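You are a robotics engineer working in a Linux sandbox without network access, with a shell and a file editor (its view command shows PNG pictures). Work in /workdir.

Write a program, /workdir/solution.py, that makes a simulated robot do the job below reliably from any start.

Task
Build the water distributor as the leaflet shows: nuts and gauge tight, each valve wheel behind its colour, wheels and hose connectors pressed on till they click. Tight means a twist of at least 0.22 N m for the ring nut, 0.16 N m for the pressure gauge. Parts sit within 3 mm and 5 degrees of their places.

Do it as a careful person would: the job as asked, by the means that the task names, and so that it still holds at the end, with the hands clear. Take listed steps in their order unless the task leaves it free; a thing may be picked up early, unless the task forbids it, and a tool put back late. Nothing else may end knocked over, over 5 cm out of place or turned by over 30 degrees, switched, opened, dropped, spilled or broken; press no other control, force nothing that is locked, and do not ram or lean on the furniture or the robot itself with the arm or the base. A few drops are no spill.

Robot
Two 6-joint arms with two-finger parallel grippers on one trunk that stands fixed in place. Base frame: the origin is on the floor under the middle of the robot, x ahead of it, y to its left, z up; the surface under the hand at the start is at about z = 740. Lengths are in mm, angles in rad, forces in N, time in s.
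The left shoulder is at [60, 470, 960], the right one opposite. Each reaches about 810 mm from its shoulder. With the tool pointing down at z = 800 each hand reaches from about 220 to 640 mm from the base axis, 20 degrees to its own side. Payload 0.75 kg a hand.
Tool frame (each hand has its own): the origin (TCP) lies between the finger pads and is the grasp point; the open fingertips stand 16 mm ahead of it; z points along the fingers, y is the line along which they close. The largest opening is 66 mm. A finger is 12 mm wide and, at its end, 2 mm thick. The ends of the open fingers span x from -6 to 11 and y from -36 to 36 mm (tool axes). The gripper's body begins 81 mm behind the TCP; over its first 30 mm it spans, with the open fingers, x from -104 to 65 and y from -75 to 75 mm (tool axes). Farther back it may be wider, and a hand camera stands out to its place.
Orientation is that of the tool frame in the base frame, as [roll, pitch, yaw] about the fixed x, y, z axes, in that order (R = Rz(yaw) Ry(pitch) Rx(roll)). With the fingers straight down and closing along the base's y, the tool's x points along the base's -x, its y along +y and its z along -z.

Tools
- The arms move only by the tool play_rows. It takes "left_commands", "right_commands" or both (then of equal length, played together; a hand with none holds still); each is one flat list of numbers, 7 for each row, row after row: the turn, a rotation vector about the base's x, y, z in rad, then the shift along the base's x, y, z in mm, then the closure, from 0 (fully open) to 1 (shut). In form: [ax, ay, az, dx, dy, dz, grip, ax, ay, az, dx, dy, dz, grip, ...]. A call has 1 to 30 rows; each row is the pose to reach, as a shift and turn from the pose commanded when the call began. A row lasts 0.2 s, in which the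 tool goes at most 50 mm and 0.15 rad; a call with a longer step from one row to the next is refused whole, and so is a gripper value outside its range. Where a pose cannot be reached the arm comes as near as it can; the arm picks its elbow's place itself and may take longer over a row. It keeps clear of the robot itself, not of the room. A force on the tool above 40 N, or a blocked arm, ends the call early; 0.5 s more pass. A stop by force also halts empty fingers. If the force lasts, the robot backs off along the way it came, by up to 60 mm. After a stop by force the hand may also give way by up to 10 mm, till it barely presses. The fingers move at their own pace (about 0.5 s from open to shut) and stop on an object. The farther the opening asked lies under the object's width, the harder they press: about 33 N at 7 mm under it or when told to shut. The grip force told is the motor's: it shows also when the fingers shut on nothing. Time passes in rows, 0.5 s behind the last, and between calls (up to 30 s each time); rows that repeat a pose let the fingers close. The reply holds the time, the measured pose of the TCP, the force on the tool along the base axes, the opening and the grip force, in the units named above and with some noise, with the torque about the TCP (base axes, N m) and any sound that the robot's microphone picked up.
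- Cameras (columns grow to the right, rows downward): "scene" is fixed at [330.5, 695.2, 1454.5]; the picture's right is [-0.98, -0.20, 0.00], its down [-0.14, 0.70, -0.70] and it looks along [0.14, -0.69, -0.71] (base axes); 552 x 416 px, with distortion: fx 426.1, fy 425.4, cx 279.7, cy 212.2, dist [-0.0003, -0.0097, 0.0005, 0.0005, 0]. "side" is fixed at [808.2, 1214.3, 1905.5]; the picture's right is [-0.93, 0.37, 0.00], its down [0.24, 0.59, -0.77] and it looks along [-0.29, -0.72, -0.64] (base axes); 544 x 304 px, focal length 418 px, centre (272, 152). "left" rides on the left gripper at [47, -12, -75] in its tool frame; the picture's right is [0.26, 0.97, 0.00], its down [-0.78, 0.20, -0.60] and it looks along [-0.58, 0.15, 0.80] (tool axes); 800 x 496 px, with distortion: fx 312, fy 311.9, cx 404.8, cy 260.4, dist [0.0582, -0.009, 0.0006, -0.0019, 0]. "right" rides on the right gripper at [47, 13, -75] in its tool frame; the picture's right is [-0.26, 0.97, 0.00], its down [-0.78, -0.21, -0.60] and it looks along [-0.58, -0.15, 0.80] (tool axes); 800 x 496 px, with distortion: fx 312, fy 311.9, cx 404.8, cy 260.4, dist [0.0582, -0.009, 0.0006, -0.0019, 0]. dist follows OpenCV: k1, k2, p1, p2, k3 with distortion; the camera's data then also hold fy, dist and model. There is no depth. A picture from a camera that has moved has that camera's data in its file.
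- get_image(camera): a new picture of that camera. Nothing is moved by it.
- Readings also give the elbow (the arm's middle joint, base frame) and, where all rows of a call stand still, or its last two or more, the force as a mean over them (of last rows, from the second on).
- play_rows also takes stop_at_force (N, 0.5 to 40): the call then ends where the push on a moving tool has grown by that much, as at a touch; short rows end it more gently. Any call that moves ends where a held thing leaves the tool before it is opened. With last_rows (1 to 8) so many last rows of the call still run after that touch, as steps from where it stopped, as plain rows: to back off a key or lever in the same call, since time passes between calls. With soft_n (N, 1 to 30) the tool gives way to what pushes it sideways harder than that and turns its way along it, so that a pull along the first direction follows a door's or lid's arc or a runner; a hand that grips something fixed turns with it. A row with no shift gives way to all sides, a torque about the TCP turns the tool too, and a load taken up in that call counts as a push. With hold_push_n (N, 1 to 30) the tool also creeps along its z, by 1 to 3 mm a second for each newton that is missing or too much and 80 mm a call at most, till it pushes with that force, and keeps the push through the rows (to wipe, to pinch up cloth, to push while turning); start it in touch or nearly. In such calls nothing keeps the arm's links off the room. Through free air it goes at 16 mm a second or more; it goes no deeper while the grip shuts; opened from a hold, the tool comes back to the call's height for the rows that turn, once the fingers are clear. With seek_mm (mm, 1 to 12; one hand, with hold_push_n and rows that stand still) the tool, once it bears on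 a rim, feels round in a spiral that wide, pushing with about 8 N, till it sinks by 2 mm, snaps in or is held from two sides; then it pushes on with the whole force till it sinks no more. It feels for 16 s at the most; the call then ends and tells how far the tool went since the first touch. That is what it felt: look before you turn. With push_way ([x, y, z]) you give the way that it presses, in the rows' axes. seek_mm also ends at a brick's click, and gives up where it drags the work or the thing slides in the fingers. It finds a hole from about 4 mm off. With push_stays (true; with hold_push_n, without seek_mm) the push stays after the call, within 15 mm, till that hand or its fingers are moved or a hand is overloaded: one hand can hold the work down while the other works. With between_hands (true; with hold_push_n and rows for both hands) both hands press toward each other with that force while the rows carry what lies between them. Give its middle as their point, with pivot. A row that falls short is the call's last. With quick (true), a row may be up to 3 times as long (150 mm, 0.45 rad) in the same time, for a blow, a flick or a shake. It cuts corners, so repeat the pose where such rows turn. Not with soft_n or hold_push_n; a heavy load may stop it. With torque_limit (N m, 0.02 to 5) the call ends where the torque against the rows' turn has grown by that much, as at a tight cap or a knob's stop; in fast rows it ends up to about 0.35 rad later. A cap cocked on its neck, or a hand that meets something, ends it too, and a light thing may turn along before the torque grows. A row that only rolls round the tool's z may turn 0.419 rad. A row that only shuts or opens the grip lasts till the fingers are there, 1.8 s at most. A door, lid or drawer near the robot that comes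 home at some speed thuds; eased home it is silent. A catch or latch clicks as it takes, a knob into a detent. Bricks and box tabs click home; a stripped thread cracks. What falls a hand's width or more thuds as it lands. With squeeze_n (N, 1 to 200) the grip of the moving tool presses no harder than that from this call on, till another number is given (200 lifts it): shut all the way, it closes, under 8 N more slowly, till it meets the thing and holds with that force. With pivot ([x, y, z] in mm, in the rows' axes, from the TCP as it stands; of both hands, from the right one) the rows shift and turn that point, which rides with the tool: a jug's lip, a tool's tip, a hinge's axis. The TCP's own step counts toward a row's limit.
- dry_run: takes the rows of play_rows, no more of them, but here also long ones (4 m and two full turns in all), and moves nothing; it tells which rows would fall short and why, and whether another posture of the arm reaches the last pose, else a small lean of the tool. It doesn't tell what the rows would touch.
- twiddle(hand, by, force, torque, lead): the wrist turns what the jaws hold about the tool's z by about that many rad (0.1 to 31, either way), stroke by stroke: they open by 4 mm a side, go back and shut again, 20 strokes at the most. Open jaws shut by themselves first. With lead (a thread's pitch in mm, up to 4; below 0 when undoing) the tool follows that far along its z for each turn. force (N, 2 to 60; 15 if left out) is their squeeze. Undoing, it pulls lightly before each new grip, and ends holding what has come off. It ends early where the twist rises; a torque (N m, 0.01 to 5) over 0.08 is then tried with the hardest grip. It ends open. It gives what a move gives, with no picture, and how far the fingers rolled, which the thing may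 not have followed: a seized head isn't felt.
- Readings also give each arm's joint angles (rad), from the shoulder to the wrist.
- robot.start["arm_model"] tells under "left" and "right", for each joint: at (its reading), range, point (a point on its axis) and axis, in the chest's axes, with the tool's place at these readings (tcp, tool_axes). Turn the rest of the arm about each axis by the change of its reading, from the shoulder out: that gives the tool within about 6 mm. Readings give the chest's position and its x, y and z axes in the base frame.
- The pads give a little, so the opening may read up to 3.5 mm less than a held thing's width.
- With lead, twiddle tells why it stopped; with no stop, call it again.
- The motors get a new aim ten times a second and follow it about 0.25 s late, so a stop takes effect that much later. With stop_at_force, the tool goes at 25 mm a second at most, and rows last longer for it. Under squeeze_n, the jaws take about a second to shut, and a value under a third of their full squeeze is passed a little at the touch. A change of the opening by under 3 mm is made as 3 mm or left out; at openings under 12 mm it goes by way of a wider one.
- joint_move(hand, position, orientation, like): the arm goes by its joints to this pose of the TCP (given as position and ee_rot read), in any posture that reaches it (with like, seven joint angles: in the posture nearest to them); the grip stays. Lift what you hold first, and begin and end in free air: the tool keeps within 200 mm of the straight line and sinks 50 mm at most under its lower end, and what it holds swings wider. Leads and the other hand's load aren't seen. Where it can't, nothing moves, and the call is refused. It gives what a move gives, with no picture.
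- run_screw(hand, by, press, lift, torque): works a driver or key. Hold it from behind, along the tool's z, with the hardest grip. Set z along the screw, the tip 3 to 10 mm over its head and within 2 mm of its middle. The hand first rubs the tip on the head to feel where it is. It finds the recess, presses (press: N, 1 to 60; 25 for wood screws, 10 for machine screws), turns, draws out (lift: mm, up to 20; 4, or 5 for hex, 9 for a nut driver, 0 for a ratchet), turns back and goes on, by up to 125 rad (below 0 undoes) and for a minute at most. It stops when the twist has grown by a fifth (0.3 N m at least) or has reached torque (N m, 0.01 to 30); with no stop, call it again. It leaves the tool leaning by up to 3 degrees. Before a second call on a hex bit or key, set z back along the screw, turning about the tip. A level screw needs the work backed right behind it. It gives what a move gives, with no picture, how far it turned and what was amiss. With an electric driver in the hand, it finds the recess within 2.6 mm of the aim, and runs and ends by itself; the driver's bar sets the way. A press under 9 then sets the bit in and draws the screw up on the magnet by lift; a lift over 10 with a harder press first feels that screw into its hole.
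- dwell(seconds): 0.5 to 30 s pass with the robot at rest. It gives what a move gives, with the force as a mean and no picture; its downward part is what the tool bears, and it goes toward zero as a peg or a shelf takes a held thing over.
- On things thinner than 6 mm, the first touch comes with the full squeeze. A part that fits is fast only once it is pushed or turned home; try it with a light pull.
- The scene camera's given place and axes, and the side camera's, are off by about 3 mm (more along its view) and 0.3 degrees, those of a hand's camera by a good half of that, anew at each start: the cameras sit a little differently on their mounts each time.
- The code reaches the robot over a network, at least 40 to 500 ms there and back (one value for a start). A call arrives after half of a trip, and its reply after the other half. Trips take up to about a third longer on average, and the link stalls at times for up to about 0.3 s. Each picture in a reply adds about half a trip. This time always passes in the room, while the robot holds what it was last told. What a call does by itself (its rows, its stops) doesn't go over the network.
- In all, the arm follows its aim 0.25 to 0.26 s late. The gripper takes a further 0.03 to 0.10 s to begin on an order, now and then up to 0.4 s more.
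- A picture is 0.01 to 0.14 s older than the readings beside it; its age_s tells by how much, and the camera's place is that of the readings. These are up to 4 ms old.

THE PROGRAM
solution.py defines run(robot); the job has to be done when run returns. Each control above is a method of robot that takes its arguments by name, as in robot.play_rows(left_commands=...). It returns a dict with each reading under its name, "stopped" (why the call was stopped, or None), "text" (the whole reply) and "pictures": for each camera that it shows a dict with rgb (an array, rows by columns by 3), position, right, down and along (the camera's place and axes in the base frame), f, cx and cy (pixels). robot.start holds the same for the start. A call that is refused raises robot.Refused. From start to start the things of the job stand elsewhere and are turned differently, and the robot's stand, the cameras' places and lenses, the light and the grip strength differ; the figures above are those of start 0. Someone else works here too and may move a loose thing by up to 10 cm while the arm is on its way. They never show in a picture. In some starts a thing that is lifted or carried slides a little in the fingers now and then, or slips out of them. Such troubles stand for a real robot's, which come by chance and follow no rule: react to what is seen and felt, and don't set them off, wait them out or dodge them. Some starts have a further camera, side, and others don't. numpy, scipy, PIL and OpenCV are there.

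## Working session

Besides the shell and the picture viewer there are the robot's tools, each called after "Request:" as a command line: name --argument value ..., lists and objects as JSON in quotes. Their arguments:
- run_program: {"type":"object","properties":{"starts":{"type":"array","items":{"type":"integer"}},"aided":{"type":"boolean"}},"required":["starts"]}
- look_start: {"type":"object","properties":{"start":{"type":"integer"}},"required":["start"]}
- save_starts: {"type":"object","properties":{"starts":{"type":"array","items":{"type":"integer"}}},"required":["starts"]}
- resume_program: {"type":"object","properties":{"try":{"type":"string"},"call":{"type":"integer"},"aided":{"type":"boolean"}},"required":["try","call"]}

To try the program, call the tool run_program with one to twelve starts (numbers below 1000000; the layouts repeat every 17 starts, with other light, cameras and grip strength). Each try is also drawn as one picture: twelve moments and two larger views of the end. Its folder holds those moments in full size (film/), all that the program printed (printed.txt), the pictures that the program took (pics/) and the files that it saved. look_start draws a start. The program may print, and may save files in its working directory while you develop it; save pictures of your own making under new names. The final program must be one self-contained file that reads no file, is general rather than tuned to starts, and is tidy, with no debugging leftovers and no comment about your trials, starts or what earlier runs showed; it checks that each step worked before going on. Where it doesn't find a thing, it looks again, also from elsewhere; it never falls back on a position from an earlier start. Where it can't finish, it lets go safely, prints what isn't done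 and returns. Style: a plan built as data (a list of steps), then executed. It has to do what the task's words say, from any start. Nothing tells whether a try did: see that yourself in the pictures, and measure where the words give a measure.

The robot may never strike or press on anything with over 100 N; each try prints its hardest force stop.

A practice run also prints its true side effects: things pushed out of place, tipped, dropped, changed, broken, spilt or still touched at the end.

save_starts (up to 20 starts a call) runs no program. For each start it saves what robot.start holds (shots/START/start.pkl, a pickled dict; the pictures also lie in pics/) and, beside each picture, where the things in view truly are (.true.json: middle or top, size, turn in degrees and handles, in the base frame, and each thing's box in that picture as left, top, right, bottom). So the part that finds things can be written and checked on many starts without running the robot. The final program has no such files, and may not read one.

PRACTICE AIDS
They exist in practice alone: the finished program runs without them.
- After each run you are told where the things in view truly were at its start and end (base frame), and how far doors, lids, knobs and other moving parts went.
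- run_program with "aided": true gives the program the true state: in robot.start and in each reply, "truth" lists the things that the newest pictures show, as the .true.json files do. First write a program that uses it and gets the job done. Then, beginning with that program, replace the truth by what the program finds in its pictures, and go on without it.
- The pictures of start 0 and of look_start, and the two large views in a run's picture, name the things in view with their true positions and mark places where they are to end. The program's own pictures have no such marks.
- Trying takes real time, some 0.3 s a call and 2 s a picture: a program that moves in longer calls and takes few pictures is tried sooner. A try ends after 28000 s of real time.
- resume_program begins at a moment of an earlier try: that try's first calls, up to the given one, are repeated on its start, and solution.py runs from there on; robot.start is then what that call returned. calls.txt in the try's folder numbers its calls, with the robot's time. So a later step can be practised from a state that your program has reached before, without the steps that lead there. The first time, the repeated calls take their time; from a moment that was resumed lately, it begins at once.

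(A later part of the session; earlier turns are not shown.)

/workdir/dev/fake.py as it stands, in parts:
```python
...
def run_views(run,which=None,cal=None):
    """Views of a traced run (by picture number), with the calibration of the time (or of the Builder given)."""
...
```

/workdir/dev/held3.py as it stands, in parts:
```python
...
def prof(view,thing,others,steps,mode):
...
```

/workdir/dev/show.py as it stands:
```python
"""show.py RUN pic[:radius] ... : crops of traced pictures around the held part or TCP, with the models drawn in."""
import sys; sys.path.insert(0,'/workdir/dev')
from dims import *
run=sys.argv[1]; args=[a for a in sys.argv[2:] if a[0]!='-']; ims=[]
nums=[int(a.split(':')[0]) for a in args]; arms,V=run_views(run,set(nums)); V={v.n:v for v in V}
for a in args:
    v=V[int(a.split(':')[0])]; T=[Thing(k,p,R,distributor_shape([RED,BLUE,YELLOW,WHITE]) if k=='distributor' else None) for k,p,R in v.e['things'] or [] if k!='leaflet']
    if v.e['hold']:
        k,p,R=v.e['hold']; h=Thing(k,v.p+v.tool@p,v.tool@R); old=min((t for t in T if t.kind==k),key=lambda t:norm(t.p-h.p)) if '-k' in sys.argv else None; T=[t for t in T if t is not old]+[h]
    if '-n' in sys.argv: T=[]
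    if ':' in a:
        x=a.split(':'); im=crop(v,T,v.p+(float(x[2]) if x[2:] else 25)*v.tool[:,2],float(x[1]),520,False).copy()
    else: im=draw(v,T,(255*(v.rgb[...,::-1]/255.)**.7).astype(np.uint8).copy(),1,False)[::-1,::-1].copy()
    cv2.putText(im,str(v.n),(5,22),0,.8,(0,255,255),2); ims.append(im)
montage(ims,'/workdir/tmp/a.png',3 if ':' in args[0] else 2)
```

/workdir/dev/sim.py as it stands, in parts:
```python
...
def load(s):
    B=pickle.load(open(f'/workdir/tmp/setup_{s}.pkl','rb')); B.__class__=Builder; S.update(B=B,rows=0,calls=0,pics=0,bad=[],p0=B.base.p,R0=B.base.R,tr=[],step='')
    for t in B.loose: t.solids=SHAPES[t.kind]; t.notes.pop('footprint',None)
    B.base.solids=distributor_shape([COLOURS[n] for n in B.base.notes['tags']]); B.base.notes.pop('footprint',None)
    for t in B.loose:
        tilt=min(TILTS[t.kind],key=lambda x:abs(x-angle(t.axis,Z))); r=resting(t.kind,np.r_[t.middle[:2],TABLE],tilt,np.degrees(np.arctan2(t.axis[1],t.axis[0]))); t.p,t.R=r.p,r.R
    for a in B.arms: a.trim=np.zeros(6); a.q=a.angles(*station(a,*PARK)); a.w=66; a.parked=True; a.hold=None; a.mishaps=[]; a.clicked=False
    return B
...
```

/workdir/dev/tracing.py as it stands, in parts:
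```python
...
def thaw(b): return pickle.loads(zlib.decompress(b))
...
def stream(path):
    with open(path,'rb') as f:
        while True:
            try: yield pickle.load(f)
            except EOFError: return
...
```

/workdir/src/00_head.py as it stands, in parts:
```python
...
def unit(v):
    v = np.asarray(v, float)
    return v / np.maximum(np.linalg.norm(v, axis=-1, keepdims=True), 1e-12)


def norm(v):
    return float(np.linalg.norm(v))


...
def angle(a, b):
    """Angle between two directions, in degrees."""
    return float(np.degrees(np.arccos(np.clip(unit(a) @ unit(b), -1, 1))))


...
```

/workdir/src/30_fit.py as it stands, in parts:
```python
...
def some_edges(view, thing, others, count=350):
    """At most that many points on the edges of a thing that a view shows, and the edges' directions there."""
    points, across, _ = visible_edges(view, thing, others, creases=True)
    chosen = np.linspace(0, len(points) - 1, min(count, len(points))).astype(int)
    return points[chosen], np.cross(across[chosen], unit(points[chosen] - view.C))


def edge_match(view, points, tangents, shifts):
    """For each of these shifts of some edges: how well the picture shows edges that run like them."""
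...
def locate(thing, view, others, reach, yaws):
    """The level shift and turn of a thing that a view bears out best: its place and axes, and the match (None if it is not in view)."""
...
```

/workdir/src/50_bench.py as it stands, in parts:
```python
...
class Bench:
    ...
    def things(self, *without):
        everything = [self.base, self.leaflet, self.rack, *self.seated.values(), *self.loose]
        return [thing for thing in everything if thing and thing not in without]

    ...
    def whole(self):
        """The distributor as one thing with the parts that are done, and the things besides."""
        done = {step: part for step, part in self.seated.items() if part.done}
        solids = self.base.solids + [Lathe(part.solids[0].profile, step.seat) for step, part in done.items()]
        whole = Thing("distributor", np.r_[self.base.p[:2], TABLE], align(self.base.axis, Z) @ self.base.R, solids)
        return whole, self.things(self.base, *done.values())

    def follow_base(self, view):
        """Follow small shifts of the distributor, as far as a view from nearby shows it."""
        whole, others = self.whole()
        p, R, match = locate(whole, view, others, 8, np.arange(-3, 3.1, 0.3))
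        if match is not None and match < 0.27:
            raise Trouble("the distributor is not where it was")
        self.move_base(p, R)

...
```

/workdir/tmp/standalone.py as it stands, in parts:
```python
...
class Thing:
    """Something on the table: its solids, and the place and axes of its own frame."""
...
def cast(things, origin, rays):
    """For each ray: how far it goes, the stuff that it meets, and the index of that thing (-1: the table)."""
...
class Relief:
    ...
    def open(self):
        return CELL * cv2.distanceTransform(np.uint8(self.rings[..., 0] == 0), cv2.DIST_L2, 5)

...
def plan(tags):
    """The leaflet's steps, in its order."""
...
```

```bash
cd /workdir && cat dev/stat1.py dev/fake.py | head -80; cat src/20_view.py | sed -n 1,110p
```

```text
import sys; sys.path.insert(0,'/workdir/dev')
from tracing import *
from fake import run_views
def both(B,v,kind,seat,lip,skip):
    part=Thing(kind,B.base.at(seat),np.eye(3)); whole,others=B.whole(); others=[t for t in others if t is not skip]
    shifts=np.moveaxis(np.mgrid[-1.5:1.6:0.5,-1.5:1.6:0.5,-1:2],0,-1)
    P,T=some_edges(v,part,[whole]+others)
    if len(P)<60: return None
    a=edge_match(v,P,T,shifts).max()
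    P,T=some_edges(v,whole,others,9999); far,_,ix=cast([part],v.C,unit(P-v.C)); h=(ix==0)&(far<np.linalg.norm(P-v.C,axis=1)-2)
    return round(float(a),2),round(float(edge_match(v,P[h],T[h],shifts).max()),2),int(h.sum())
for run in sys.argv[1:]:
    E=[e['why'] for e in stream(f'/workdir/runs/{run}/views.pkl')]
    arms,V=run_views(run,{i for i,w in enumerate(E) if w[0]=='inspect'}); R={}; W=[]
    for v in V:
        B=thaw(v.e['B']); steps=plan(B.base.notes['tags']); st=[s for s in B.seated if s.name==v.e['step']][0]; me=B.seated[st]; me.p,me.R=B.base.at(st.seat),np.eye(3)
        whole,others=B.whole(); p,Rr,m=locate(whole,v,others,8,np.arange(-3,3.1,.3)); B.move_base(p,Rr)
        whole.p=whole.p+np.array([14,-9,0]); W.append((round(m,2),round(locate(whole,v,others,8,np.arange(-3,3.1,.6))[2],2)))
        R.setdefault(st.kind.split()[-1],[[],[]])[0].append(both(B,v,st.kind,st.seat,st.lip,me))
        names=[s.name for s in steps]; i=names.index(st.name); me.done=True
        if i<16:
            n=steps[i+1]; r=both(B,v,n.kind,n.seat,n.lip,None)
            if r: R.setdefault(n.kind.split()[-1],[[],[]])[1].append(r)
    print(run,'base',W)
    for k,(a,b) in R.items(): print('  ',k,'present',*a,'ABSENT',*b)
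from lib import *
class FakeRobot:
    def __init__(s,start): s.start=start
def old_views(run):
    st=pickle.load(open(run+'/start.pkl','rb')); rb=FakeRobot(st); state=dict(st)
    arms=[Arm(rb,s,state) for s in('left','right')]; V=[]
    for e in pickle.load(open(run+'/log.pkl','rb')):
        if e['cam'] in('left','right'):
            state.update(e['read']); V.append(View(arms[e['cam']=='right'],e['pic'])); V[-1].truth=e.get('truth'); V[-1].tag=e.get('tag')
    return arms,V
def stat_masks(arms,V):
    M={}
    for a in arms:
        g=np.array([cv2.cvtColor(v.rgb,cv2.COLOR_RGB2GRAY) for v in V if v.arm is a and v.width>60])
        M[a.side]=~cv2.dilate((np.percentile(g,85,axis=0)<60).astype(np.uint8),np.ones((9,9))).astype(bool)
    View.clear=lambda s,m=0:M[s.arm.side]
def cal_views(run):
    arms,V=old_views(run)
    for a,(o,m) in zip(arms,pickle.load(open(run+'/cal.pkl','rb'))): a.offsets,a.mount=o,m
    for v in V: v.locate()
    for a in arms: a.tint=table_tint([v for v in V if v.arm is a])
    return arms,V

PAL=np.array([(170,190,200),(0,120,220),(0,150,0),(0,0,0),(255,255,255),(0,0,255),(255,80,0),(0,255,255),(200,200,0),(150,150,255),(120,0,120),(60,60,60)],np.uint8)
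def labels(v): return PAL[np.where(v.free[::2,::2],v.stuff,HIDDEN)][::-1,::-1]
sys.path.insert(0,'/workdir'); from mont import montage

def stream_(path):
    with open(path,'rb') as f:
        while True:
            try: yield pickle.load(f)
            except EOFError: return
def run_views(run,which=None,cal=None):
    """Views of a traced run (by picture number), with the calibration of the time (or of the Builder given)."""
    run='/workdir/runs/'+run; st=pickle.load(open(run+'/start.pkl','rb')); state=dict(st)
    if 'arm_model' not in st: st['arm_model']=pickle.load(open('/workdir/runs/031_start1/start.pkl','rb'))['arm_model']
    arms=[Arm(FakeRobot(st),s,state) for s in('left','right')]; V=[]
    E=list(stream_(run+'/views.pkl')); files=sorted(glob.glob(run+'/keep/*.png'))
    for i,(e,f) in enumerate(zip(E,files)):
        if which is not None and i not in which: continue
        k=int(e['cam']=='right'); a=arms[k]; state.update(e['read'])
        a.offsets,a.mount,a.stand,a.tint=e['cal'] if cal is None else (lambda b:(b.offsets,b.mount,b.stand,b.tint))(cal.arms[k])
        v=View(a,dict(e['pic'],rgb=cv2.imread(f)[...,::-1].copy())); v.e=e; v.n=i; V.append(v)
    return arms,V
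# ---------------------------------------------------------------- pictures and calibration


LOOKS = {TOP: [0.0, 0.0, 1.0, 0.012, 0.012, 0.26], BRASS: [0.145, 0.2, 0.6, 0.05, 0.045, 0.33], GREEN: [-0.15, 0.125, 0.3, 0.06, 0.045, 0.18],
         BLACK: [0.0, -0.035, 0.14, 0.02, 0.025, 0.14], WHITE: [-0.016, -0.03, 1.4, 0.012, 0.013, 0.2], RED: [0.53, 0.01, 0.85, 0.09, 0.025, 0.22],
         BLUE: [-0.1, -0.31, 0.9, 0.025, 0.07, 0.27], YELLOW: [0.05, 0.3, 1.15, 0.03, 0.025, 0.17], STEEL: [-0.02, -0.042, 0.7, 0.013, 0.014, 0.25],
         WOOD: [0.065, 0.095, 1.0, 0.02, 0.025, 0.25], OTHER: [0.12, 0.02, 0.5, 0.06, 0.03, 0.3]}


def stuff_of(colours):
    """The likeliest stuff for colours that are given as shares of the table's. LOOKS: redness, yellowness, lightness, their spreads."""
    r, g, b = np.moveaxis(colours.astype(np.float32), -1, 0)
    light, total = np.maximum(np.maximum(r, g), b), r + g + b + 0.25
    traits = (r - g) / total, (g - b) / total + 0.025 * (light - 1), light
    odds = [np.prod(look[3:]) * (1 + sum(((t - m) / s) ** 2 for t, m, s in zip(traits, look, look[3:])) / 5) ** 4 for look in LOOKS.values()]
    return np.array(list(LOOKS), np.uint8)[np.argmin(odds, 0)]


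class View:
    """A hand camera's picture, with the camera's true place."""

    def __init__(self, arm, picture):
        self.arm, self.rgb, self.width = arm, picture["rgb"], arm.width
        self.K = np.array([[picture["f"], 0, picture["cx"]], [0, picture.get("fy", picture["f"]), picture["cy"]], [0, 0, 1.0]])
        self.dist = np.array(picture.get("dist", np.zeros(5)), float)
        self.q = arm.motors()
        p, R = arm.chain(self.q)[:2]
        axes = Rotation.from_matrix(np.array([picture[k] for k in ("right", "down", "along")]).T).as_matrix()
        self.seat = R.T @ (picture["position"] - p), R.T @ axes
        self.locate()
        self.free = self.clear(4)

    def locate(self):
        arm = self.arm
        self.p, self.tool = arm.place(self.q)
        self.C = self.p + self.tool @ (self.seat[0] + arm.mount[3:])
        self.R = self.tool @ turn(arm.mount[:3]) @ self.seat[1]

    def stuff(self):
        """What each pixel shows, at half size."""
        return stuff_of(cv2.GaussianBlur(self.rgb, (0, 0), 0.9)[::2, ::2] / self.arm.tint)

    def grain(self):
        """The undistorted picture's edges: their strength, and its shares along the rows and along the diagonal."""
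        smooth = np.sqrt(cv2.GaussianBlur(cv2.undistort(self.rgb, self.K, self.dist).astype(np.float32), (0, 0), 0.6))
        dx, dy = (cv2.Sobel(smooth, -1, k, 1 - k, ksize=1) for k in (1, 0))
        free = cv2.erode(cv2.undistort(np.uint8(self.free), self.K, self.dist), np.ones((5, 5)))
        return np.stack([dot(dx, dx) + dot(dy, dy), dot(dx, dx) - dot(dy, dy), 2 * dot(dx, dy)], -1) * free[..., None] / 2

    def stuff_at(self, points):
        """What the picture shows at these points; HIDDEN where it does not show them."""
        u, v = np.moveaxis(np.round(self.project(points)).astype(int), -1, 0)
        height, width = self.free.shape
        inside = (u > 3) & (v > 3) & (u < width - 4) & (v < height - 4)
        u, v = u * inside, v * inside
        return np.where(inside & self.free[v, u], self.stuff[v // 2, u // 2], HIDDEN)

    def project(self, points):
        """Pixels of points; those behind the camera or far outside its field land off the picture."""
        c = (points - self.C) @ self.R
        depth = np.maximum(c[..., 2], 1e-3)
        x, y = np.clip(c[..., 0] / depth, -9, 9), np.clip(c[..., 1] / depth, -9, 9)
        k1, k2, p1, p2 = self.dist[:4]
        r = np.minimum(x * x + y * y, 3.0)
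        gain = 1 + k1 * r + k2 * r * r
        u = x * gain + 2 * p1 * x * y + p2 * (r + 2 * x * x)
        v = y * gain + p1 * (r + 2 * y * y) + 2 * p2 * x * y
        pixels = np.stack([u * self.K[0, 0] + self.K[0, 2], v * self.K[1, 1] + self.K[1, 2]], -1)
        return np.where(c[..., 2:] > 5, pixels, -1e4)

    def flat(self, pixels):
        """Pixels as undistorted coordinates at unit depth."""
        return cv2.undistortPoints(np.asarray(pixels, float).reshape(-1, 1, 2), self.K, self.dist)[:, 0]

    def rays(self, pixels):
        flat = self.flat(pixels)
        return unit(np.c_[flat, np.ones(len(flat))] @ self.R.T)

    def shows(self, points):
        return self.stuff_at(points) != HIDDEN

    def clear(self, margin):
        """Mask of the pixels that are that many pixels clear of the hand's own fingers."""
        mask = np.ones(self.rgb.shape[:2], np.uint8)
        for hull in finger_hulls(self.width):
            pixels = self.project(self.p + with_edges(hull, 5) @ self.tool.T)
            cv2.fillConvexPoly(mask, cv2.convexHull(pixels[pixels[:, 0] > -9000].astype(np.int32)), 0)
        return cv2.erode(mask, cv2.getStructuringElement(cv2.MORPH_ELLIPSE, (2 * margin + 1,) * 2)) > 0


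def skew(v):
    return np.cross(v[..., None, :], -np.eye(3))


def feature_pairs(views):
    """Features of each view, and the matches between views that fit one rigid scene."""
    sift = cv2.SIFT_create(1500, contrastThreshold=0.015)
    spots, marks = [], []
    for view in views:
        grey = (255 * (cv2.cvtColor(view.rgb, cv2.COLOR_RGB2GRAY) / 255) ** 0.7).astype(np.uint8)
        keys, d = sift.detectAndCompute(grey, view.clear(6).astype(np.uint8))
        spots.append(view.flat(np.array([k.pt for k in keys]) - 0.25) if keys else np.zeros((0, 2)))
        marks.append(np.sqrt(d / d.sum(1, keepdims=True)) if keys else np.zeros((0, 128), np.float32))
    pairs = {}
    for i, j in itertools.combinations(range(len(views)), 2):
        if views[i].R[:, 2] @ views[j].R[:, 2] < 0.5 or min(len(spots[i]), len(spots[j])) < 20:
            continue
        like = marks[i] @ marks[j].T
```

```bash
cd /workdir && grep -n -e 'pic ' -e inspect -e 'seated' runs/045_start15/out.txt | grep -A2 '> inspect' | cut -c1-120; cat > dev/insp.py <<'E'
import sys; sys.path.insert(0,'/workdir/dev')
from tracing import *
from fake import run_views
for run in sys.argv[1:]:
    E=[e['why'] for e in stream(f'/workdir/runs/{run}/views.pkl')]
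    arms,V=run_views(run,{i for i,w in enumerate(E) if w[0]=='inspect'}); R={}
    for v in V:
        B=thaw(v.e['B']); st=[s for s in B.seated if s.name==v.e['step']][0]; part=B.seated[st]; part.p,part.R=B.base.at(st.seat),np.eye(3); B.follow_base(v)
        shifts = np.moveaxis(np.mgrid[-1.5:1.6:0.5, -1.5:1.6:0.5, -1:5], 0, -1)
        points, tangents = some_edges(v, *B.whole(), count=9999)
        covered = cast([part], v.C, unit(points - v.C))[0] < np.linalg.norm(points - v.C, axis=1) - 2
        M=edge_match(v, *some_edges(v, part, B.things(part)), shifts); b=edge_match(v, points[covered], tangents[covered], shifts).max()
        R.setdefault(st.kind.split()[-1][:3],[]).append('#%d %d/%d z%d a%d'%(v.n,100*M.max(),100*b,shifts.reshape(-1,3)[M.argmax()][2],angle(v.C-part.middle,Z)))
    print(run); [print('  ',k,'; '.join(x)) for k,x in R.items()]
E
python3 dev/insp.py 045_start15 045_start12 045_start6 045_start16 044_start1 044_start4
```

```text
197: > inspect L insert 1 insert[558.1  33.1 786.3] t0
200:  . pic 38 left 
202:   seated TRUE [558.0, 40.0, 800.0] tilt 0 (off [0.1 6.8 0. ])
--
240: > inspect R insert 2 insert[559.9 -32.5 790.2] t0
243:  . pic 41 right 
245:   seated TRUE [556.0, -36.0, 807.0] tilt 45 (off [-4.1 -2.8  7. ])
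--
260: > inspect R insert 2 insert[559.  -32.7 779. ] t0
263:  . pic 43 right 
265:   seated TRUE [555.0, -37.0, 807.0] tilt 48 (off [-3.4 -4.4  7. ])
--
447: > inspect L insert 2 insert[537.8 -35.9 780. ] t3
450:  . pic 101 left 
452:   seated TRUE [554.0, -55.0, 793.0] tilt 121 (off [ -5.5 -22.6  -7. ])
--
526: > inspect R insert 3 insert[561.8 -98.6 785.6] t1
529:  . pic 107 right 
531:   seated TRUE [563.0, -93.0, 800.0] tilt 0 (off [2.5 5.8 0. ])
045_start15
   ins #38 53/0 z1 a37; #41 32/0 z4 a8; #43 18/0 z-1 a38; #101 23/0 z-1 a72; #107 50/0 z-1 a33
045_start12
   ins #32 68/0 z-1 a4; #35 43/0 z-1 a36; #38 46/0 z1 a41; #76 50/0 z-1 a19
   nut #79 43/0 z1 a39; #82 45/0 z1 a36; #85 48/0 z1 a22; #88 49/0 z1 a19
   gau #91 63/0 z1 a37
   whe #94 56/0 z0 a44; #97 52/0 z0 a48; #102 50/0 z1 a24; #108 50/0 z4 a17
   con #111 41/0 z1 a8; #114 43/0 z0 a23; #117 39/0 z0 a34
045_start6
   ins #40 61/0 z0 a7; #43 64/0 z0 a5; #46 63/0 z0 a51; #49 55/0 z0 a46
   nut #52 49/0 z1 a34; #55 45/0 z0 a38; #58 53/0 z0 a31; #61 49/0 z1 a24
   gau #64 72/0 z0 a23
   whe #67 57/0 z1 a42; #70 55/0 z0 a5; #73 57/0 z0 a47; #78 51/0 z2 a14
   con #81 45/0 z1 a5; #84 42/0 z0 a34; #87 47/0 z1 a25; #90 49/0 z0 a25
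045_start16
   ins #40 52/0 z2 a35; #43 62/0 z1 a4; #46 46/0 z-1 a33; #51 53/0 z3 a14
   nut #54 42/0 z2 a39; #57 43/0 z2 a39; #60 48/0 z0 a32; #63 51/0 z1 a26
   gau #66 68/0 z2 a35
   whe #69 55/0 z1 a39; #72 60/0 z1 a46; #75 57/0 z1 a48; #80 49/0 z3 a14
   con #83 42/0 z1 a32; #86 41/0 z1 a34; #89 38/0 z0 a35; #92 47/0 z1 a66
044_start1
   ins #38 55/0 z2 a33; #41 57/0 z2 a39; #44 56/0 z1 a38; #49 52/0 z1 a31
   nut #52 51/0 z2 a36; #56 50/0 z2 a37; #59 47/0 z2 a37; #62 48/0 z2 a32
   gau #65 72/0 z1 a28
   whe #68 56/0 z2 a35; #71 55/0 z1 a39; #74 58/0 z1 a47; #110 45/0 z2 a32
   con #113 38/0 z1 a47; #116 31/0 z1 a42; #119 44/0 z1 a32; #122 47/0 z1 a21
044_start4
   ins #71 42/0 z1 a23; #74 39/0 z-1 a29; #77 39/0 z0 a42; #82 44/0 z1 a19
   nut #85 42/0 z1 a30; #113 40/0 z2 a28; #117 42/0 z2 a35; #120 39/0 z2 a40
   gau #123 68/0 z0 a26
   whe #126 48/0 z0 a34; #129 44/0 z1 a32; #132 50/0 z2 a4; #135 51/0 z2 a6
   con #140 37/0 z0 a28; #145 35/0 z1 a28; #148 39/0 z0 a43; #151 48/0 z3 a15
```

```bash
cd /workdir && cat > dev/insp.py <<'E'
import sys; sys.path.insert(0,'/workdir/dev')
from tracing import *
from fake import run_views
def both(B,v,part):
    shifts = np.moveaxis(np.mgrid[-1.5:1.6:0.5, -1.5:1.6:0.5, -1:3], 0, -1); whole,others=B.whole(); others=[t for t in others if t is not part]
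    points, tangents = some_edges(v, whole, others, count=9999)
    covered = cast([part], v.C, unit(points - v.C))[0] < np.linalg.norm(points - v.C, axis=1) - 2
    P,T=some_edges(v, part, B.things(part))
    return 100*edge_match(v,P,T,shifts).max(),100*edge_match(v, points[covered], tangents[covered], shifts).max(),len(P)
for run in sys.argv[1:]:
    E=[e['why'] for e in stream(f'/workdir/runs/{run}/views.pkl')]
    arms,V=run_views(run,{i for i,w in enumerate(E) if w[0]=='inspect'}); R={}; A=[]
    for v in V:
        B=thaw(v.e['B']); st=[s for s in B.seated if s.name==v.e['step']][0]; part=B.seated[st]; part.p,part.R=B.base.at(st.seat),np.eye(3); B.follow_base(v)
        m=locate(B.whole()[0],v,B.whole()[1],1,np.zeros(1))[2]; a,b,n=both(B,v,part)
        R.setdefault(st.kind.split()[-1][:3],[]).append('%d/%d(%d)'%(a,b,a/m))
        steps=plan(B.base.notes['tags']); i=[s.name for s in steps].index(st.name); part.done=True
        if i<16:
            a,b,n=both(B,v,Thing(steps[i+1].kind,B.base.at(steps[i+1].seat),np.eye(3)))
            if n>100: A.append('%s%d/%d(%d)'%(steps[i+1].kind[:1],a,b,a/m))
    print(run,*[k+' '+' '.join(x) for k,x in R.items()],'\n  ABSENT',*A)
E
python3 dev/insp.py 045_start15 045_start12 045_start6 045_start16 044_start1 044_start4; python3 dev/show.py 045_start15 41:45:70 43:45:70 101:55:50
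```

```text
045_start15 ins 53/24(105) 32/46(63) 18/29(41) 23/62(55) 50/23(124) 
  ABSENT i33/64(65) i20/54(47) i27/59(68)
045_start12 ins 68/42(122) 43/24(89) 46/25(95) 50/21(100) nut 43/26(99) 45/20(95) 48/9(96) 49/16(104) gau 63/26(153) whe 56/14(130) 52/13(127) 50/7(108) 50/12(98) con 41/13(111) 43/18(95) 39/14(88) 
  ABSENT i29/56(60) n18/40(42) n18/49(37) n26/52(52) b14/47(33) y16/40(41) w9/52(20) c15/44(34) c16/43(36)
045_start6 ins 61/44(101) 64/43(110) 63/34(114) 55/30(118) nut 49/24(98) 45/23(103) 53/17(111) 49/7(89) gau 72/12(172) whe 57/14(117) 55/25(107) 57/9(121) 51/11(93) con 45/18(90) 42/14(97) 47/17(90) 49/20(94) 
  ABSENT i28/72(47) i23/66(39) i18/68(32) n28/42(57) n21/49(48) b16/45(33) y19/50(38) w12/61(26) c13/48(30) c13/49(24)
045_start16 ins 52/21(100) 62/40(111) 46/22(94) 53/33(98) nut 42/16(93) 43/23(96) 48/20(102) 51/12(101) gau 68/24(210) whe 55/15(136) 60/12(141) 57/14(140) 48/11(95) con 42/16(87) 41/12(97) 38/15(89) 47/8(125) 
  ABSENT i28/68(50) i26/64(54) n29/45(64) n13/46(30) n20/48(42) b16/46(40) y10/45(24) w10/45(25) c13/45(32) c17/46(40)
044_start1 ins 55/25(100) 57/24(112) 56/24(115) 52/28(111) nut 51/23(101) 50/21(107) 47/25(135) 48/21(131) gau 72/24(192) whe 56/11(112) 55/14(121) 58/12(133) 45/8(115) con 38/11(94) 31/14(76) 44/14(97) 47/20(112) 
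  ABSENT n32/45(64) n27/47(59) n18/46(54) w9/63(22) c9/38(23) c14/48(31)
044_start4 ins 42/19(91) 39/23(88) 39/23(95) 44/31(101) nut 42/21(97) 40/18(102) 42/22(89) 39/17(103) gau 68/14(175) whe 48/10(117) 44/7(114) 50/25(106) 51/25(107) con 37/16(85) 35/15(83) 39/10(98) 47/19(108) 
  ABSENT i23/54(50) i29/57(67) n25/49(64) n23/44(50) r7/41(19) w12/51(25) c16/41(37) c16/43(37)
```

View /workdir/tmp/a.png

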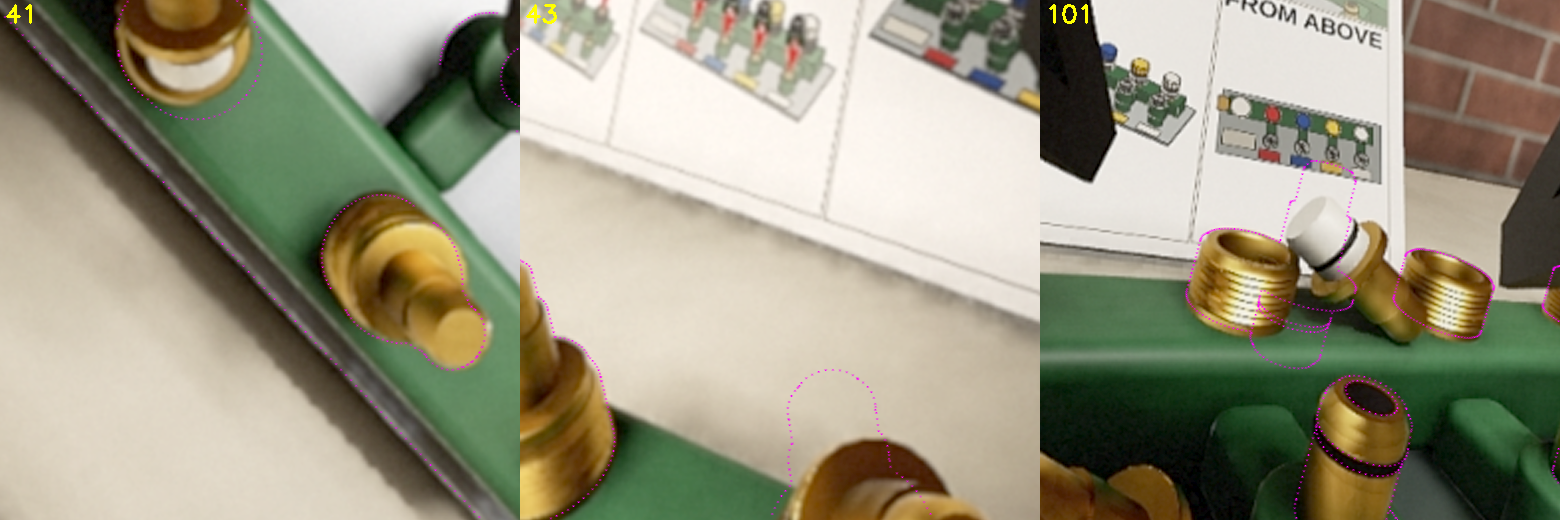

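```bash
cd /workdir && cat src/40_room.py src/45_route.py src/65_drag.py
```

```text
# ---------------------------------------------------------------- room to move

CELL = 2.0
CORNER = np.array([130.0, -720.0])
CELLS = (390, 720)
RINGS = (0, 1, 2, 3, 5, 8)


def skin(corners, gap):
    """Points about `gap` apart on the surface of the convex hull of some corners."""
    points = []
    for a, b, c in corners[ConvexHull(corners).simplices]:
        n = int(max(norm(b - a), norm(c - a), norm(c - b)) / gap * 2) + 1
        points += [a + (i * (b - a) + j * (c - a)) / n for i in range(n + 1) for j in range(n + 1 - i)]
    points = np.vstack([corners, points])
    return points[np.union1d(np.unique(np.floor(points / gap), axis=0, return_index=True)[1], np.arange(len(corners)))]


def box(x, y, z):
    return np.array(list(itertools.product(x, y, z)), float)


FINGER = np.vstack([skin(BLADE, 8), skin(KNUCKLE, 10), skin(box((-3, 8), (0, 2.5), (4, 16)), 4)])
BODY = np.vstack([skin(box((-40, 20), (-77, 77), (-115, -72)), 14), skin(box((35, 65), (-34, 34), (-105, -78)), 10),
                  skin(box((-120, -60), (-27, 27), (-148, -88)), 16), skin(box((-45, 45), (-45, 45), (-235, -115)), 32)])


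@functools.cache
def hand_points(*widths):
    """Points on the hand, in the tool's frame, with the fingers at these openings."""
    return np.vstack([BODY] + [(FINGER + [0, width / 2, 0]) * [1, side, 1] for width in widths for side in (1, -1)])


def cell_of(points):
    return tuple(np.clip(np.round((points[..., k] - CORNER[k]) / CELL).astype(int), 0, CELLS[k] - 1) for k in (0, 1))


def cell_places(rows, columns, z):
    return np.stack(np.broadcast_arrays(CORNER[0] + CELL * rows, CORNER[1] + CELL * columns, z), -1)


def footprint(thing):
    """The cells that a thing covers, and its height there."""
    key = thing.p.tobytes() + thing.R.tobytes()
    if thing.notes.get("footprint", [None])[0] != key:
        middles, sizes = np.array([thing.at(s.middle) for s in thing.solids]), np.array([[s.size] for s in thing.solids])
        low, high = cell_of((middles - sizes).min(0)), cell_of((middles + sizes).max(0))
        rows, columns = np.mgrid[low[0]:high[0] + 1, low[1]:high[1] + 1].reshape(2, -1)
        sky = thing.middle + [0.01, 0.01, 3e4]
        rays = unit(cell_places(rows, columns, TABLE) - sky)
        far, _, index = cast([thing], sky, rays)
        met = index == 0
        thing.notes["footprint"] = key, (rows[met], columns[met]), sky[2] + far[met] * rays[met, 2]
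    return thing.notes["footprint"][1:]


class Relief:
    """Height map of some things, which tells how much room points have. What stands right at the place `bare` is left out."""

    def __init__(self, things, bare=None):
        height = np.zeros(CELLS, np.float32)
        for thing in things:
            cells, tops = footprint(thing)
            height[cells] = np.maximum(height[cells], tops)
        if bare is not None:
            cv2.circle(height, [int(i) for i in cell_of(bare)[::-1]], 8, 0, -1)
        self.rings = np.stack([cv2.dilate(height, cv2.getStructuringElement(cv2.MORPH_ELLIPSE, (2 * r + 1,) * 2)) for r in RINGS], -1)

    def open(self):
        return CELL * cv2.distanceTransform(np.uint8(self.rings[..., 0] == 0), cv2.DIST_L2, 5)

    def open_at(self, points):
        """How far places on the table are from the nearest thing."""
        return self.open[cell_of(points)]

    def room(self, points):
        """Distance of points from the things, up to 16 mm."""
        above = np.maximum(points[..., 2:].astype(np.float32) - self.rings[cell_of(points)], 0)
        return np.minimum(np.hypot(above, CELL * np.float32([0, 0.7, 1.5, 2.5, 4, 6.5])).min(-1), 16)

    def clearance(self, p, R, points):
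        """For each pose: the least room of these points of the tool. The fingertips may come close to the table."""
        floor, margin = TABLE - 20 * (points[:, 2] > -15), 3 * (points[:, 2] < -70)
        least = [np.zeros(0)]
        for i in range(0, len(p), 100):
            places = p[i:i + 100, None] + points @ R[i:i + 100].transpose(0, 2, 1)
            places[..., 2] -= margin
            least.append(np.minimum(self.room(places), places[..., 2] - floor).min(1))
        return np.concatenate(least)


# ---------------------------------------------------------------- ways to grip and to pass a part on

PAD = np.array([2.6, 0.0, 9.0])
TIP = box((-3, 8), (0,), (16,))
LEANS = np.arange(-60.0, 61, 4)
HEADINGS = np.arange(0.0, 360, 15)
HOVER = 50.0
GAP = 14.0
HOP = 2.5
NO_WAY = 60.0
GRIPS = {"insert": (29, 13.5), "nut": (10.5, 35), "gauge": (21, 41), "connector": (19, 31),
         **{f"{name} wheel": (10.5, 33) for name in COLOURS}}
STANCE = np.dtype([("arm", int), ("point", float, 3), ("opening", float), ("heading", float), ("lean", float), ("cant", float), ("slant", float),
                   ("sweep", float), ("rest", int), ("relay", bool), ("cost", float), ("total", float)])


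def grip_height(kind, slant):
    """Where along its axis the pads take a part. Slanting fingers keep clear of an insert's collar, on its one side or the other."""
    slant = np.abs(slant) * (kind == "insert")
    return np.select([slant > 100, slant > 62], [4, 33], GRIPS[kind][0])


def grip_pose(way, point=None):
    """The tool's pose with its pads at the way's point or another, or just so much higher that its open tips clear the table."""
    R = tool(way["heading"], way["lean"], way["cant"])
    p = (way["point"] if point is None else point) - R @ PAD
    tips = (R[..., 2, :] @ TIP.T).min(-1) - np.abs(R[..., 2, 1]) * way["opening"] / 2
    p[..., 2] = np.maximum(p[..., 2], TABLE + 2 - tips)
    return p, R


def stances(arms, point, width, relief, headings=HEADINGS, cant=0, gap=GAP):
    """For each arm, heading and lean: what it costs to have the fingers around a point. Poses of mishaps cost more."""
    found = np.zeros((len(arms), len(headings), len(LEANS)), STANCE)
    found["point"], found["opening"], found["rest"], found["cost"] = point, width + gap, -1, np.inf
    found["heading"], found["lean"], found["slant"], found["cant"] = headings[:, None], LEANS, LEANS, cant
    p, R = grip_pose(found[0])
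    raised = (p + R @ PAD - point)[..., 2]
    for k, arm in enumerate(arms):
        strain = np.maximum(arm.strain(p, R), arm.strain(p + HOVER * Z, R))
        ok = (strain < 0.93) & (raised < 4)
        room = relief.clearance(p[ok], R[ok], hand_points(width, width + gap))
        found["arm"][k] = k
        found["cost"][k][ok] = np.where(room > 3, 2 * strain[ok] ** 2 + (7 / np.maximum(room, 3)) ** 2, np.inf)
        for place, axes in arm.mishaps:
            found["cost"][k] += (norm((place - point)[:2]) < 25) * (1 + 2 * np.exp(-4 * ((R - axes) ** 2).sum((-1, -2))))
    found["cost"] += (LEANS / 55) ** 2 + (cant / 16) ** 2
    return found


def usable(found):
    found = found[np.isfinite(found["cost"])]
    found["total"] = found["cost"]
    return found


def grasps(arms, part, relief):
    """The ways to take a part where it rests. Their slant is the tool's lean against the part's own axis.

    A lying part may be taken a little askew or from one side, for the pads turn it as they shut.
    """
    tilt, foot = angle(part.axis, Z), np.degrees(np.arctan2(-part.axis[1], -part.axis[0]))
    if not 20 < tilt < 160:
        found = stances(arms, part.at(GRIPS[part.kind][0] * Z), GRIPS[part.kind][1], relief)
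        found["slant"] -= 180 * round(tilt / 180)
        return usable(found)
    ways = []
    for height, cant, askew in itertools.product(np.unique(grip_height(part.kind, LEANS + tilt)), range(-22, 23, 11), range(-40, 41, 20)):
        found = stances(arms, part.at(height * Z), GRIPS[part.kind][1], relief, foot + askew + np.array([0, 180]), cant, GAP + abs(askew) / 2)
        found["slant"] -= [[tilt], [-tilt]]
        found["cost"] += (askew / 12) ** 2
        ways.append(usable(found[grip_height(part.kind, found["slant"]) == height]))
    return np.concatenate(ways)


def rests(arms, kind, spots, tilt, relief, first=0):
    """The ways to set a part down at these spots, or to take it from there. Those that share a resting pose share a number."""
    found = [np.zeros(0, STANCE)]
    for number, spot in enumerate(spots):
        ways = stances(arms, np.r_[spot[:2], resting(kind, spot, tilt).at(GRIPS[kind][0] * Z)[2]], GRIPS[kind][1], relief)
        ways["cost"] += 10 / max(relief.open_at(spot) - 20, 1)
        for sign in (1, -1) if tilt else (1,):
            ways["slant"] = LEANS - sign * tilt
            ways["rest"] = first + 360 * number + (HEADINGS[:, None] + 90 - 90 * sign) % 360 * bool(tilt)
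            found.append(usable(ways))
    return np.concatenate(found)


def strokes(arms, point, width, relief):
    """The ways to turn a part clockwise, each with the sweep that suits it."""
    found = stances(arms, point, width, relief, np.arange(360.0, 0, -5))
    single = found["cost"].copy()
    total = single.copy()
    found["cost"] = np.inf
    for n in range(1, 29):
        total += np.roll(single, -n, 1)
        cost = 0.6 * total / (n + 1) + 0.4 * (single + np.roll(single, -n, 1)) + 160 / (5 * n)
        better = (cost < found["cost"]) & (n >= 6)
        found["cost"][better], found["sweep"][better] = cost[better], 5 * n
    return usable(found)


def onward(places, arm, slant):
    """What each place costs from here on, for a part that this arm holds at this slant. The table takes it a little askew."""
    off = np.abs((places["slant"] - slant + 180) % 360 - 180)
    fits = off <= np.where(places["rest"] < 0, 2.6, 8.6)
    return np.where((places["arm"] == arm) & (fits | (places["rest"] >= 0)), places["total"] + off ** 2 / 32 + NO_WAY * ~fits, np.inf)


def worth(ways, places):
    """What each way to take a part costs, with the best of the places that it leads to."""
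    keys, index = np.unique(np.c_[ways["arm"], ways["slant"]], axis=0, return_inverse=True)
    return ways["cost"] + np.array([onward(places, *key).min(initial=np.inf) for key in keys])[index.ravel()]


def relays(ends, stops):
    """The ends and the stops on the table, each with the cost of the best way from there to an end."""
    stops["relay"], stops["total"] = True, np.inf
    for _ in range(3):
        best = np.full(stops["rest"].max(initial=0) + 1, np.inf)
        np.minimum.at(best, stops["rest"], worth(stops, np.r_[ends, stops]))
        stops["total"] = stops["cost"] + HOP + best[stops["rest"]]
    return np.r_[ends, stops]
# ---------------------------------------------------------------- drawing the distributor within reach

EASY_REACH = 650.0
FULL_REACH = 670.0
OUTLINE = np.stack(np.broadcast_arrays(*np.meshgrid(np.linspace(-179, 177, 41), np.linspace(-62, 62, 14)), 0), -1).reshape(-1, 3)


class Mover(Hands):
    """Moves the distributor, where the hands could not turn its nuts."""

    def farthest(self, p, R):
        """How far the worst thread would be from the nearer shoulder."""
        threads = p + np.array(SOCKETS + [STUD]) @ R.T
        return np.min([np.linalg.norm((threads - arm.shoulder)[:, :2], axis=1) for arm in self.arms], 0).max()

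    def barred_grips(self, kind):
        """For each part of a kind that only the distributor keeps from being gripped: the grips that it would have."""
        barred = []
        for part in self.loose:
            if part.kind == kind and not len(grasps(self.arms, part, Relief(self.things(part)))):
                ways = grasps(self.arms, part, Relief(self.things(part, self.base, *self.seated.values())))
                barred += [np.sort(ways, order="cost")[:12]] * bool(len(ways))
        return barred

    def better_place(self, barred):
        """A pose for the distributor that is near, within reach and clear of these grips, and the loose parts on the way there."""
        base, own = self.base, Relief([self.base, *self.seated.values()])
        fixed = Relief([thing for thing in (self.leaflet, self.rack) if thing])
        middles = np.array([part.middle for part in self.loose]).reshape(-1, 3) * [1, 1, 0] + (TABLE + 4) * Z
        grips = [(*grip_pose(ways), hand_points(ways["opening"].max())) for ways in barred]
        choices = []
        for dx, dy, yaw in itertools.product(range(-96, 37, 6), range(-48, 49, 8), range(-12, 13, 3)):
            spin = turn(rad(yaw) * Z)
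            p, R = base.p + [dx, dy, 0], spin @ base.R
            if fixed.open_at(p + OUTLINE @ R.T).min() > 12:
                local = np.abs((middles - p) @ R)[:, :2] - [179, 62]
                blocked = np.linalg.norm(np.maximum(local, 0), axis=1) < 27
                cost = max(self.farthest(p, R) - EASY_REACH, 0) + np.hypot(dx, dy) / 4 + abs(yaw) / 2 + 5 * blocked.sum()
                for places, axes, points in grips:
                    cost += (14 - min(own.clearance(base.p + (places - p) @ spin, spin.T @ axes, points).max(), 14)) ** 2 / 2
                choices.append((cost, p, R, list(itertools.compress(self.loose, blocked))))
        return min(choices, key=lambda choice: choice[0], default=(0, base.p, base.R, []))[1:]

    def drag(self, p, R):
        """Hold the outer nipples, and draw them along in turn till the distributor has this pose."""
        holds = []
        for arm in self.arms:
            k = min((0, 3), key=lambda k: norm(self.base.at(NIPPLES[k]) - arm.shoulder))
            start, end = self.base.at(NIPPLES[k] - 9 * Z), p + R @ (NIPPLES[k] - 9 * Z)
            ways = stances([arm], start, 15, Relief(self.things(), start))
            ways["arm"] = self.arms.index(arm)
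            ways["cost"] += 3 * arm.strain(*grip_pose(ways, end)) ** 4
            ways["cost"] += 2 * np.abs(tool(ways["heading"])[..., 0] @ unit(end - start))
            way = ways.ravel()[ways["cost"].argmin()]
            if not np.isfinite(way["cost"]):
                raise Trouble("the distributor cannot be gripped")
            self.follow_base(self.hover(way, alone=not holds)[1])
            start = self.base.at(NIPPLES[k] - 9 * Z)
            arm.fingers(15 + GAP)
            self.descend(arm, *grip_pose(way, start))
            if not self.pinch(arm, 15):
                raise Trouble("the fingers miss the nipple")
            holds.append((arm, *arm.pose(), start, end - start, np.zeros(3)))
        count = int(max(norm(hold[4]) for hold in holds) / 6) + 1
        for share in np.minimum(np.arange(1, count + 5) / count, 1):
            for arm, at, axes, _, shift, pull in holds:
                arm.play([(at + share * shift, axes)], force=pull)
                pull += 0.3 * (at + share * shift - arm.pose()[0]) * [1, 1, 0]
                pull *= min(1, 13 / max(norm(pull), 1))
            if min(arm.width for arm in self.arms) < 10:
                break
        before = np.array([hold[3] for hold in holds])
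        after = before + [(arm.pose()[0] - at) * [1, 1, 0] for arm, at, *_ in holds]
        for arm in self.arms:
            arm.play([arm.pose()])
        for arm in self.arms:
            self.let_go(arm)
            self.rise(arm)
            arm.fingers(OPENING)
        spin = align(before[1] - before[0], after[1] - after[0])
        self.move_base(after.mean(0) + spin @ (self.base.p - before.mean(0)), spin @ self.base.R)
        for view in [self.look(arm) for arm in self.arms] * 2:
            self.follow_base(view)

    def make_room(self, kind):
        """Move the distributor if its threads are too far away, or if it bars the way to a part of this kind."""
        barred, far = self.barred_grips(kind), self.farthest(self.base.p, self.base.R)
        if barred or far > FULL_REACH and kind in ("insert", "nut", "gauge"):
            p, R, blocking = self.better_place(barred)
            if self.farthest(p, R) < far - 8 or barred and np.abs(p - self.base.p + OUTLINE @ (R - self.base.R).T).max() > 5:
                for part in blocking:
                    self.fetch([part], self.rest_places(part.kind, Relief(self.things() + [Thing("distributor", p, R, self.base.solids)])))
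                self.drag(p, R)
```

```bash
cd /workdir && python3 - <<'E'
import sys; sys.path.insert(0,'/workdir/dev')
from lib import *
for f in sorted(glob.glob('/workdir/tmp/land_*.pkl')):
    for e in pickle.load(open(f,'rb')):
        M=np.float32(e['M']); prof=M.max((1,2,3)); i=prof.argmax()
        if abs(i-16)>2 or 'white' in e['kind']: print(e['run'],e['n'],e['kind'],'best %.1f %.2f'%((i-16)*1.5,prof[i]),'near0 %.2f'%M[14:19,16:25,8:17].max(),np.unravel_index(M.argmax(),M.shape)[1:]-np.array([20,12,3]),'true tilt',e['truth'] and e['truth'][1],'nominal %.1f'%angle(e['R'][:,2],Z))
E
```

```text
043_start8 83 insert best 4.5 0.51 near0 0.39 [-7  2  0] true tilt 99 nominal 104.5
044_start1 107 white wheel best 0.0 0.52 near0 0.52 [ 1 -1  0] true tilt 0 nominal 0.4
044_start1 109 white wheel best 0.0 0.47 near0 0.47 [ 1 -2  2] true tilt 0 nominal 0.3
044_start4 84 nut best 7.5 0.44 near0 0.41 [-13   9   2] true tilt 0 nominal 0.2
044_start4 112 nut best 9.0 0.40 near0 0.38 [-16  10   3] true tilt 0 nominal 0.0
044_start4 134 white wheel best 3.0 0.47 near0 0.47 [ 0 -1  0] true tilt 1 nominal 0.9
045_start12 104 white wheel best -10.5 0.39 near0 0.36 [-2  1  1] true tilt 0 nominal 0.4
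045_start12 105 white wheel best 9.0 0.36 near0 0.33 [ 4 -2  1] true tilt 11 nominal 1.2
045_start12 107 white wheel best 0.0 0.57 near0 0.57 [ 1 -1 -1] true tilt 0 nominal 0.3
045_start15 31 insert best 6.0 0.54 near0 0.53 [-6 -4  0] true tilt 103 nominal 103.9
045_start15 40 insert best -6.0 0.44 near0 0.41 [-18  -2  -1] true tilt 0 nominal 0.4
045_start15 100 insert best 12.0 0.49 near0 0.37 [1 3 1] true tilt 10 nominal 0.6
045_start15 103 insert best 7.5 0.48 near0 0.33 [-4  1  1] true tilt 7 nominal 0.3
045_start16 77 white wheel best -1.5 0.43 near0 0.43 [ 3 -1  1] true tilt 0 nominal 0.2
045_start16 79 white wheel best -1.5 0.53 near0 0.53 [ 4 -2 -1] true tilt 0 nominal 0.5
045_start6 75 white wheel best 0.0 0.47 near0 0.47 [4 1 0] true tilt 0 nominal 0.5
045_start6 77 white wheel best 0.0 0.58 near0 0.58 [ 2 -1  0] true tilt 1 nominal 0.7
```

```bash
cd /workdir && cat > dev/dabs.py <<'E'
"""dabs.py KIND RUNPREFIX..: foot heights of the dabs in engage"""
import sys,re,glob
for pre in sys.argv[2:]:
  for f in sorted(glob.glob(f'/workdir/runs/{pre}*/out.txt')):
    on=False; out=[]
    for l in open(f):
        if '> engage' in l: on=sys.argv[1] in l; cur=[]
        elif on and ('< engage' in l or '! engage' in l): on=False; out.append(' '.join(cur[2:]))
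        elif on:
            m=re.search(r'[LR](\d+) seat\[\s*(\S+)\s+(\S+)\s+(\S+?)\s*\]',l)
            if m: cur.append(('' if m[1]=='7' else '~')+'%.1f'%float(m[4]))
    print(f.split('/')[3],' | '.join(out))
E
python3 dev/dabs.py insert 043 044 045; python3 dev/dabs.py gauge 044 045;  python3 dev/dabs.py nut 044 045; python3 dev/dabs.py wheel 044 045; python3 dev/dabs.py connector 044 045
```

```text
043_start15 
043_start8 13.9 ~14.3 11.7 | 13.8 ~10.8 | 12.2 | 13.2 ~12.5 12.6 ~12.3 12.4 12.2 12.1 12.2 12.0 11.7 11.7 11.6 ~39.5 20.0 20.7 13.9 ~12.0
044_start1 13.3 ~11.9 | 12.7 ~6.1 | 13.3 ~10.3 | 12.3 ~6.6
044_start15 
044_start4 12.9 ~7.9 | 13.5 ~10.2 | 12.5 ~7.0 | 10.6
044_start6 16.2 12.8 | 13.5 ~10.7 | 12.8 ~4.6
045_start12 13.5 ~13.1 15.0 13.5 ~11.7 | 15.0 13.7 ~12.7 ~7.7 | 12.5 ~6.6 | 12.5 ~6.6
045_start15 13.1 ~7.3 | 11.2 | 33.2 33.6 33.7 33.8 33.7 33.9 33.8 33.9 33.9 33.9 ~36.3 | 13.1 ~6.6
045_start16 13.0 ~8.8 | 13.2 ~10.6 | 13.1 ~8.1 | 11.9
045_start6 13.6 ~10.9 | 12.4 ~5.6 | 12.1 | 13.3 ~13.3 12.1
044_start1 9.7 4.9
044_start15 
044_start4 4.9
044_start6 
045_start12 4.9
045_start15 
045_start16 10.3 5.8
045_start6 4.5
044_start1 19.4 ~11.5 ~6.7 | 23.5 ~12.5 ~5.8 | 15.7 ~6.6 | 19.2 ~14.0 ~5.9
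044_start15 
044_start4 19.6 ~8.3 | 21.7 ~10.5 ~6.3 | 17.8 ~15.2 ~9.8 ~6.3 | 20.2 ~10.3 ~6.4
044_start6 
045_start12 19.1 ~15.1 ~15.0 8.0 | 20.3 ~15.4 ~15.4 15.4 11.1 ~6.8 | 17.7 ~14.8 ~14.8 14.7 14.9 9.0 ~6.1 | 17.8 ~9.7 ~6.2
045_start15 
045_start16 25.9 17.8 ~15.8 ~11.8 ~7.0 | 18.6 ~15.8 ~15.7 15.8 15.7 15.9 10.1 ~6.8 | 20.6 ~15.1 ~15.2 10.4 ~6.3 | 19.4 ~15.4 ~15.3 15.1 15.1 10.3 ~6.2
045_start6 19.3 ~8.9 ~7.0 | 17.4 ~14.6 ~14.6 14.8 15.0 11.9 ~6.1 | 19.7 ~14.4 ~7.4 | 16.6 ~14.0 ~6.4
044_start1 9.2 ~2.3 | 4.0 | 11.0 10.5 10.6 10.7 9.9 7.0 ~1.6 | 9.2 ~8.9 3.8
044_start15 
044_start4 10.5 9.0 ~2.0 | 10.4 3.9 | 10.7 9.0 ~2.2 | 4.1
044_start6 
045_start12 8.7 ~1.0 | 10.0 9.5 9.3 5.3 | 10.3 8.8 ~1.7 | 5.2
045_start15 
045_start16 4.3 | 9.6 10.5 2.5 | 8.9 ~8.8 ~9.0 ~8.4 ~6.3 ~1.0 | 2.5
045_start6 2.8 | 10.2 4.3 | 8.9 ~1.5 | 3.8
044_start1 21.4 18.9 ~12.2 | 13.9 | 15.9 | 14.4
044_start15 
044_start4 15.3 | 15.2 | 14.6 | 16.2
044_start6 
045_start12 16.0 | 16.5 | 20.7 15.5
045_start15 
045_start16 16.6 ~7.6 | 16.1 | 14.7 | 15.2
045_start6 14.8 | 16.1 | 15.1 | 14.5
```

```bash
cd /workdir && grep -B4 -A3 -h 'left the tool' runs/04[014]*/out.txt runs/03*/out.txt | cut -c1-190 | head -70
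```

```text
   . 1615 L2 [399.1 357.5 761.5] h60.0 l12.1 F [-1.  1.  0.] T [0.   0.07 0.11] w55.1 
   . 1616 L3 [398.8 357.6 761.5] h60.0 l12.1 F [-2.  1.  0.] T [ 0.   -0.07  0.01] w40.3 
   . 1619 L7 [399.3 358.4 783.6] h60.1 l12.2 F [-1.  1. -4.] T [-0.03 -0.08  0.  ] w41.5 
  > carry L [669]
   . 1620 L13 [404.2 355.3 786.7] h59.6 l12.1 F [ 1. -1. -0.] T [0.   0.07 0.  ] w0.0 stopped in row 1 (left hand): the held thing left the tool; the commanded pose is now the measured one
  ! carry the hand did not arrive (stopped in row 1 (left hand): the held thing left the tool; the commanded pose is now the measured one)
 ! fetch the hand did not arrive (stopped in row 1 (left hand): the held thing left the tool; the commanded pose is now the measured one)
! put_on the hand did not arrive (stopped in row 1 (left hand): the held thing left the tool; the commanded pose is now the measured one)
> recover
 . 1622 L2 [404.6 355.4 808.4] h59.4 l12.2 F [-0.  1. -2.] T [ 0.04  0.08 -0.01] w0.0 
 . 1623 L3 [404.5 355.  808.3] h59.6 l12.1 F [ 2. -0. -3.] T [0.07 0.03 0.03] w13.9 
```

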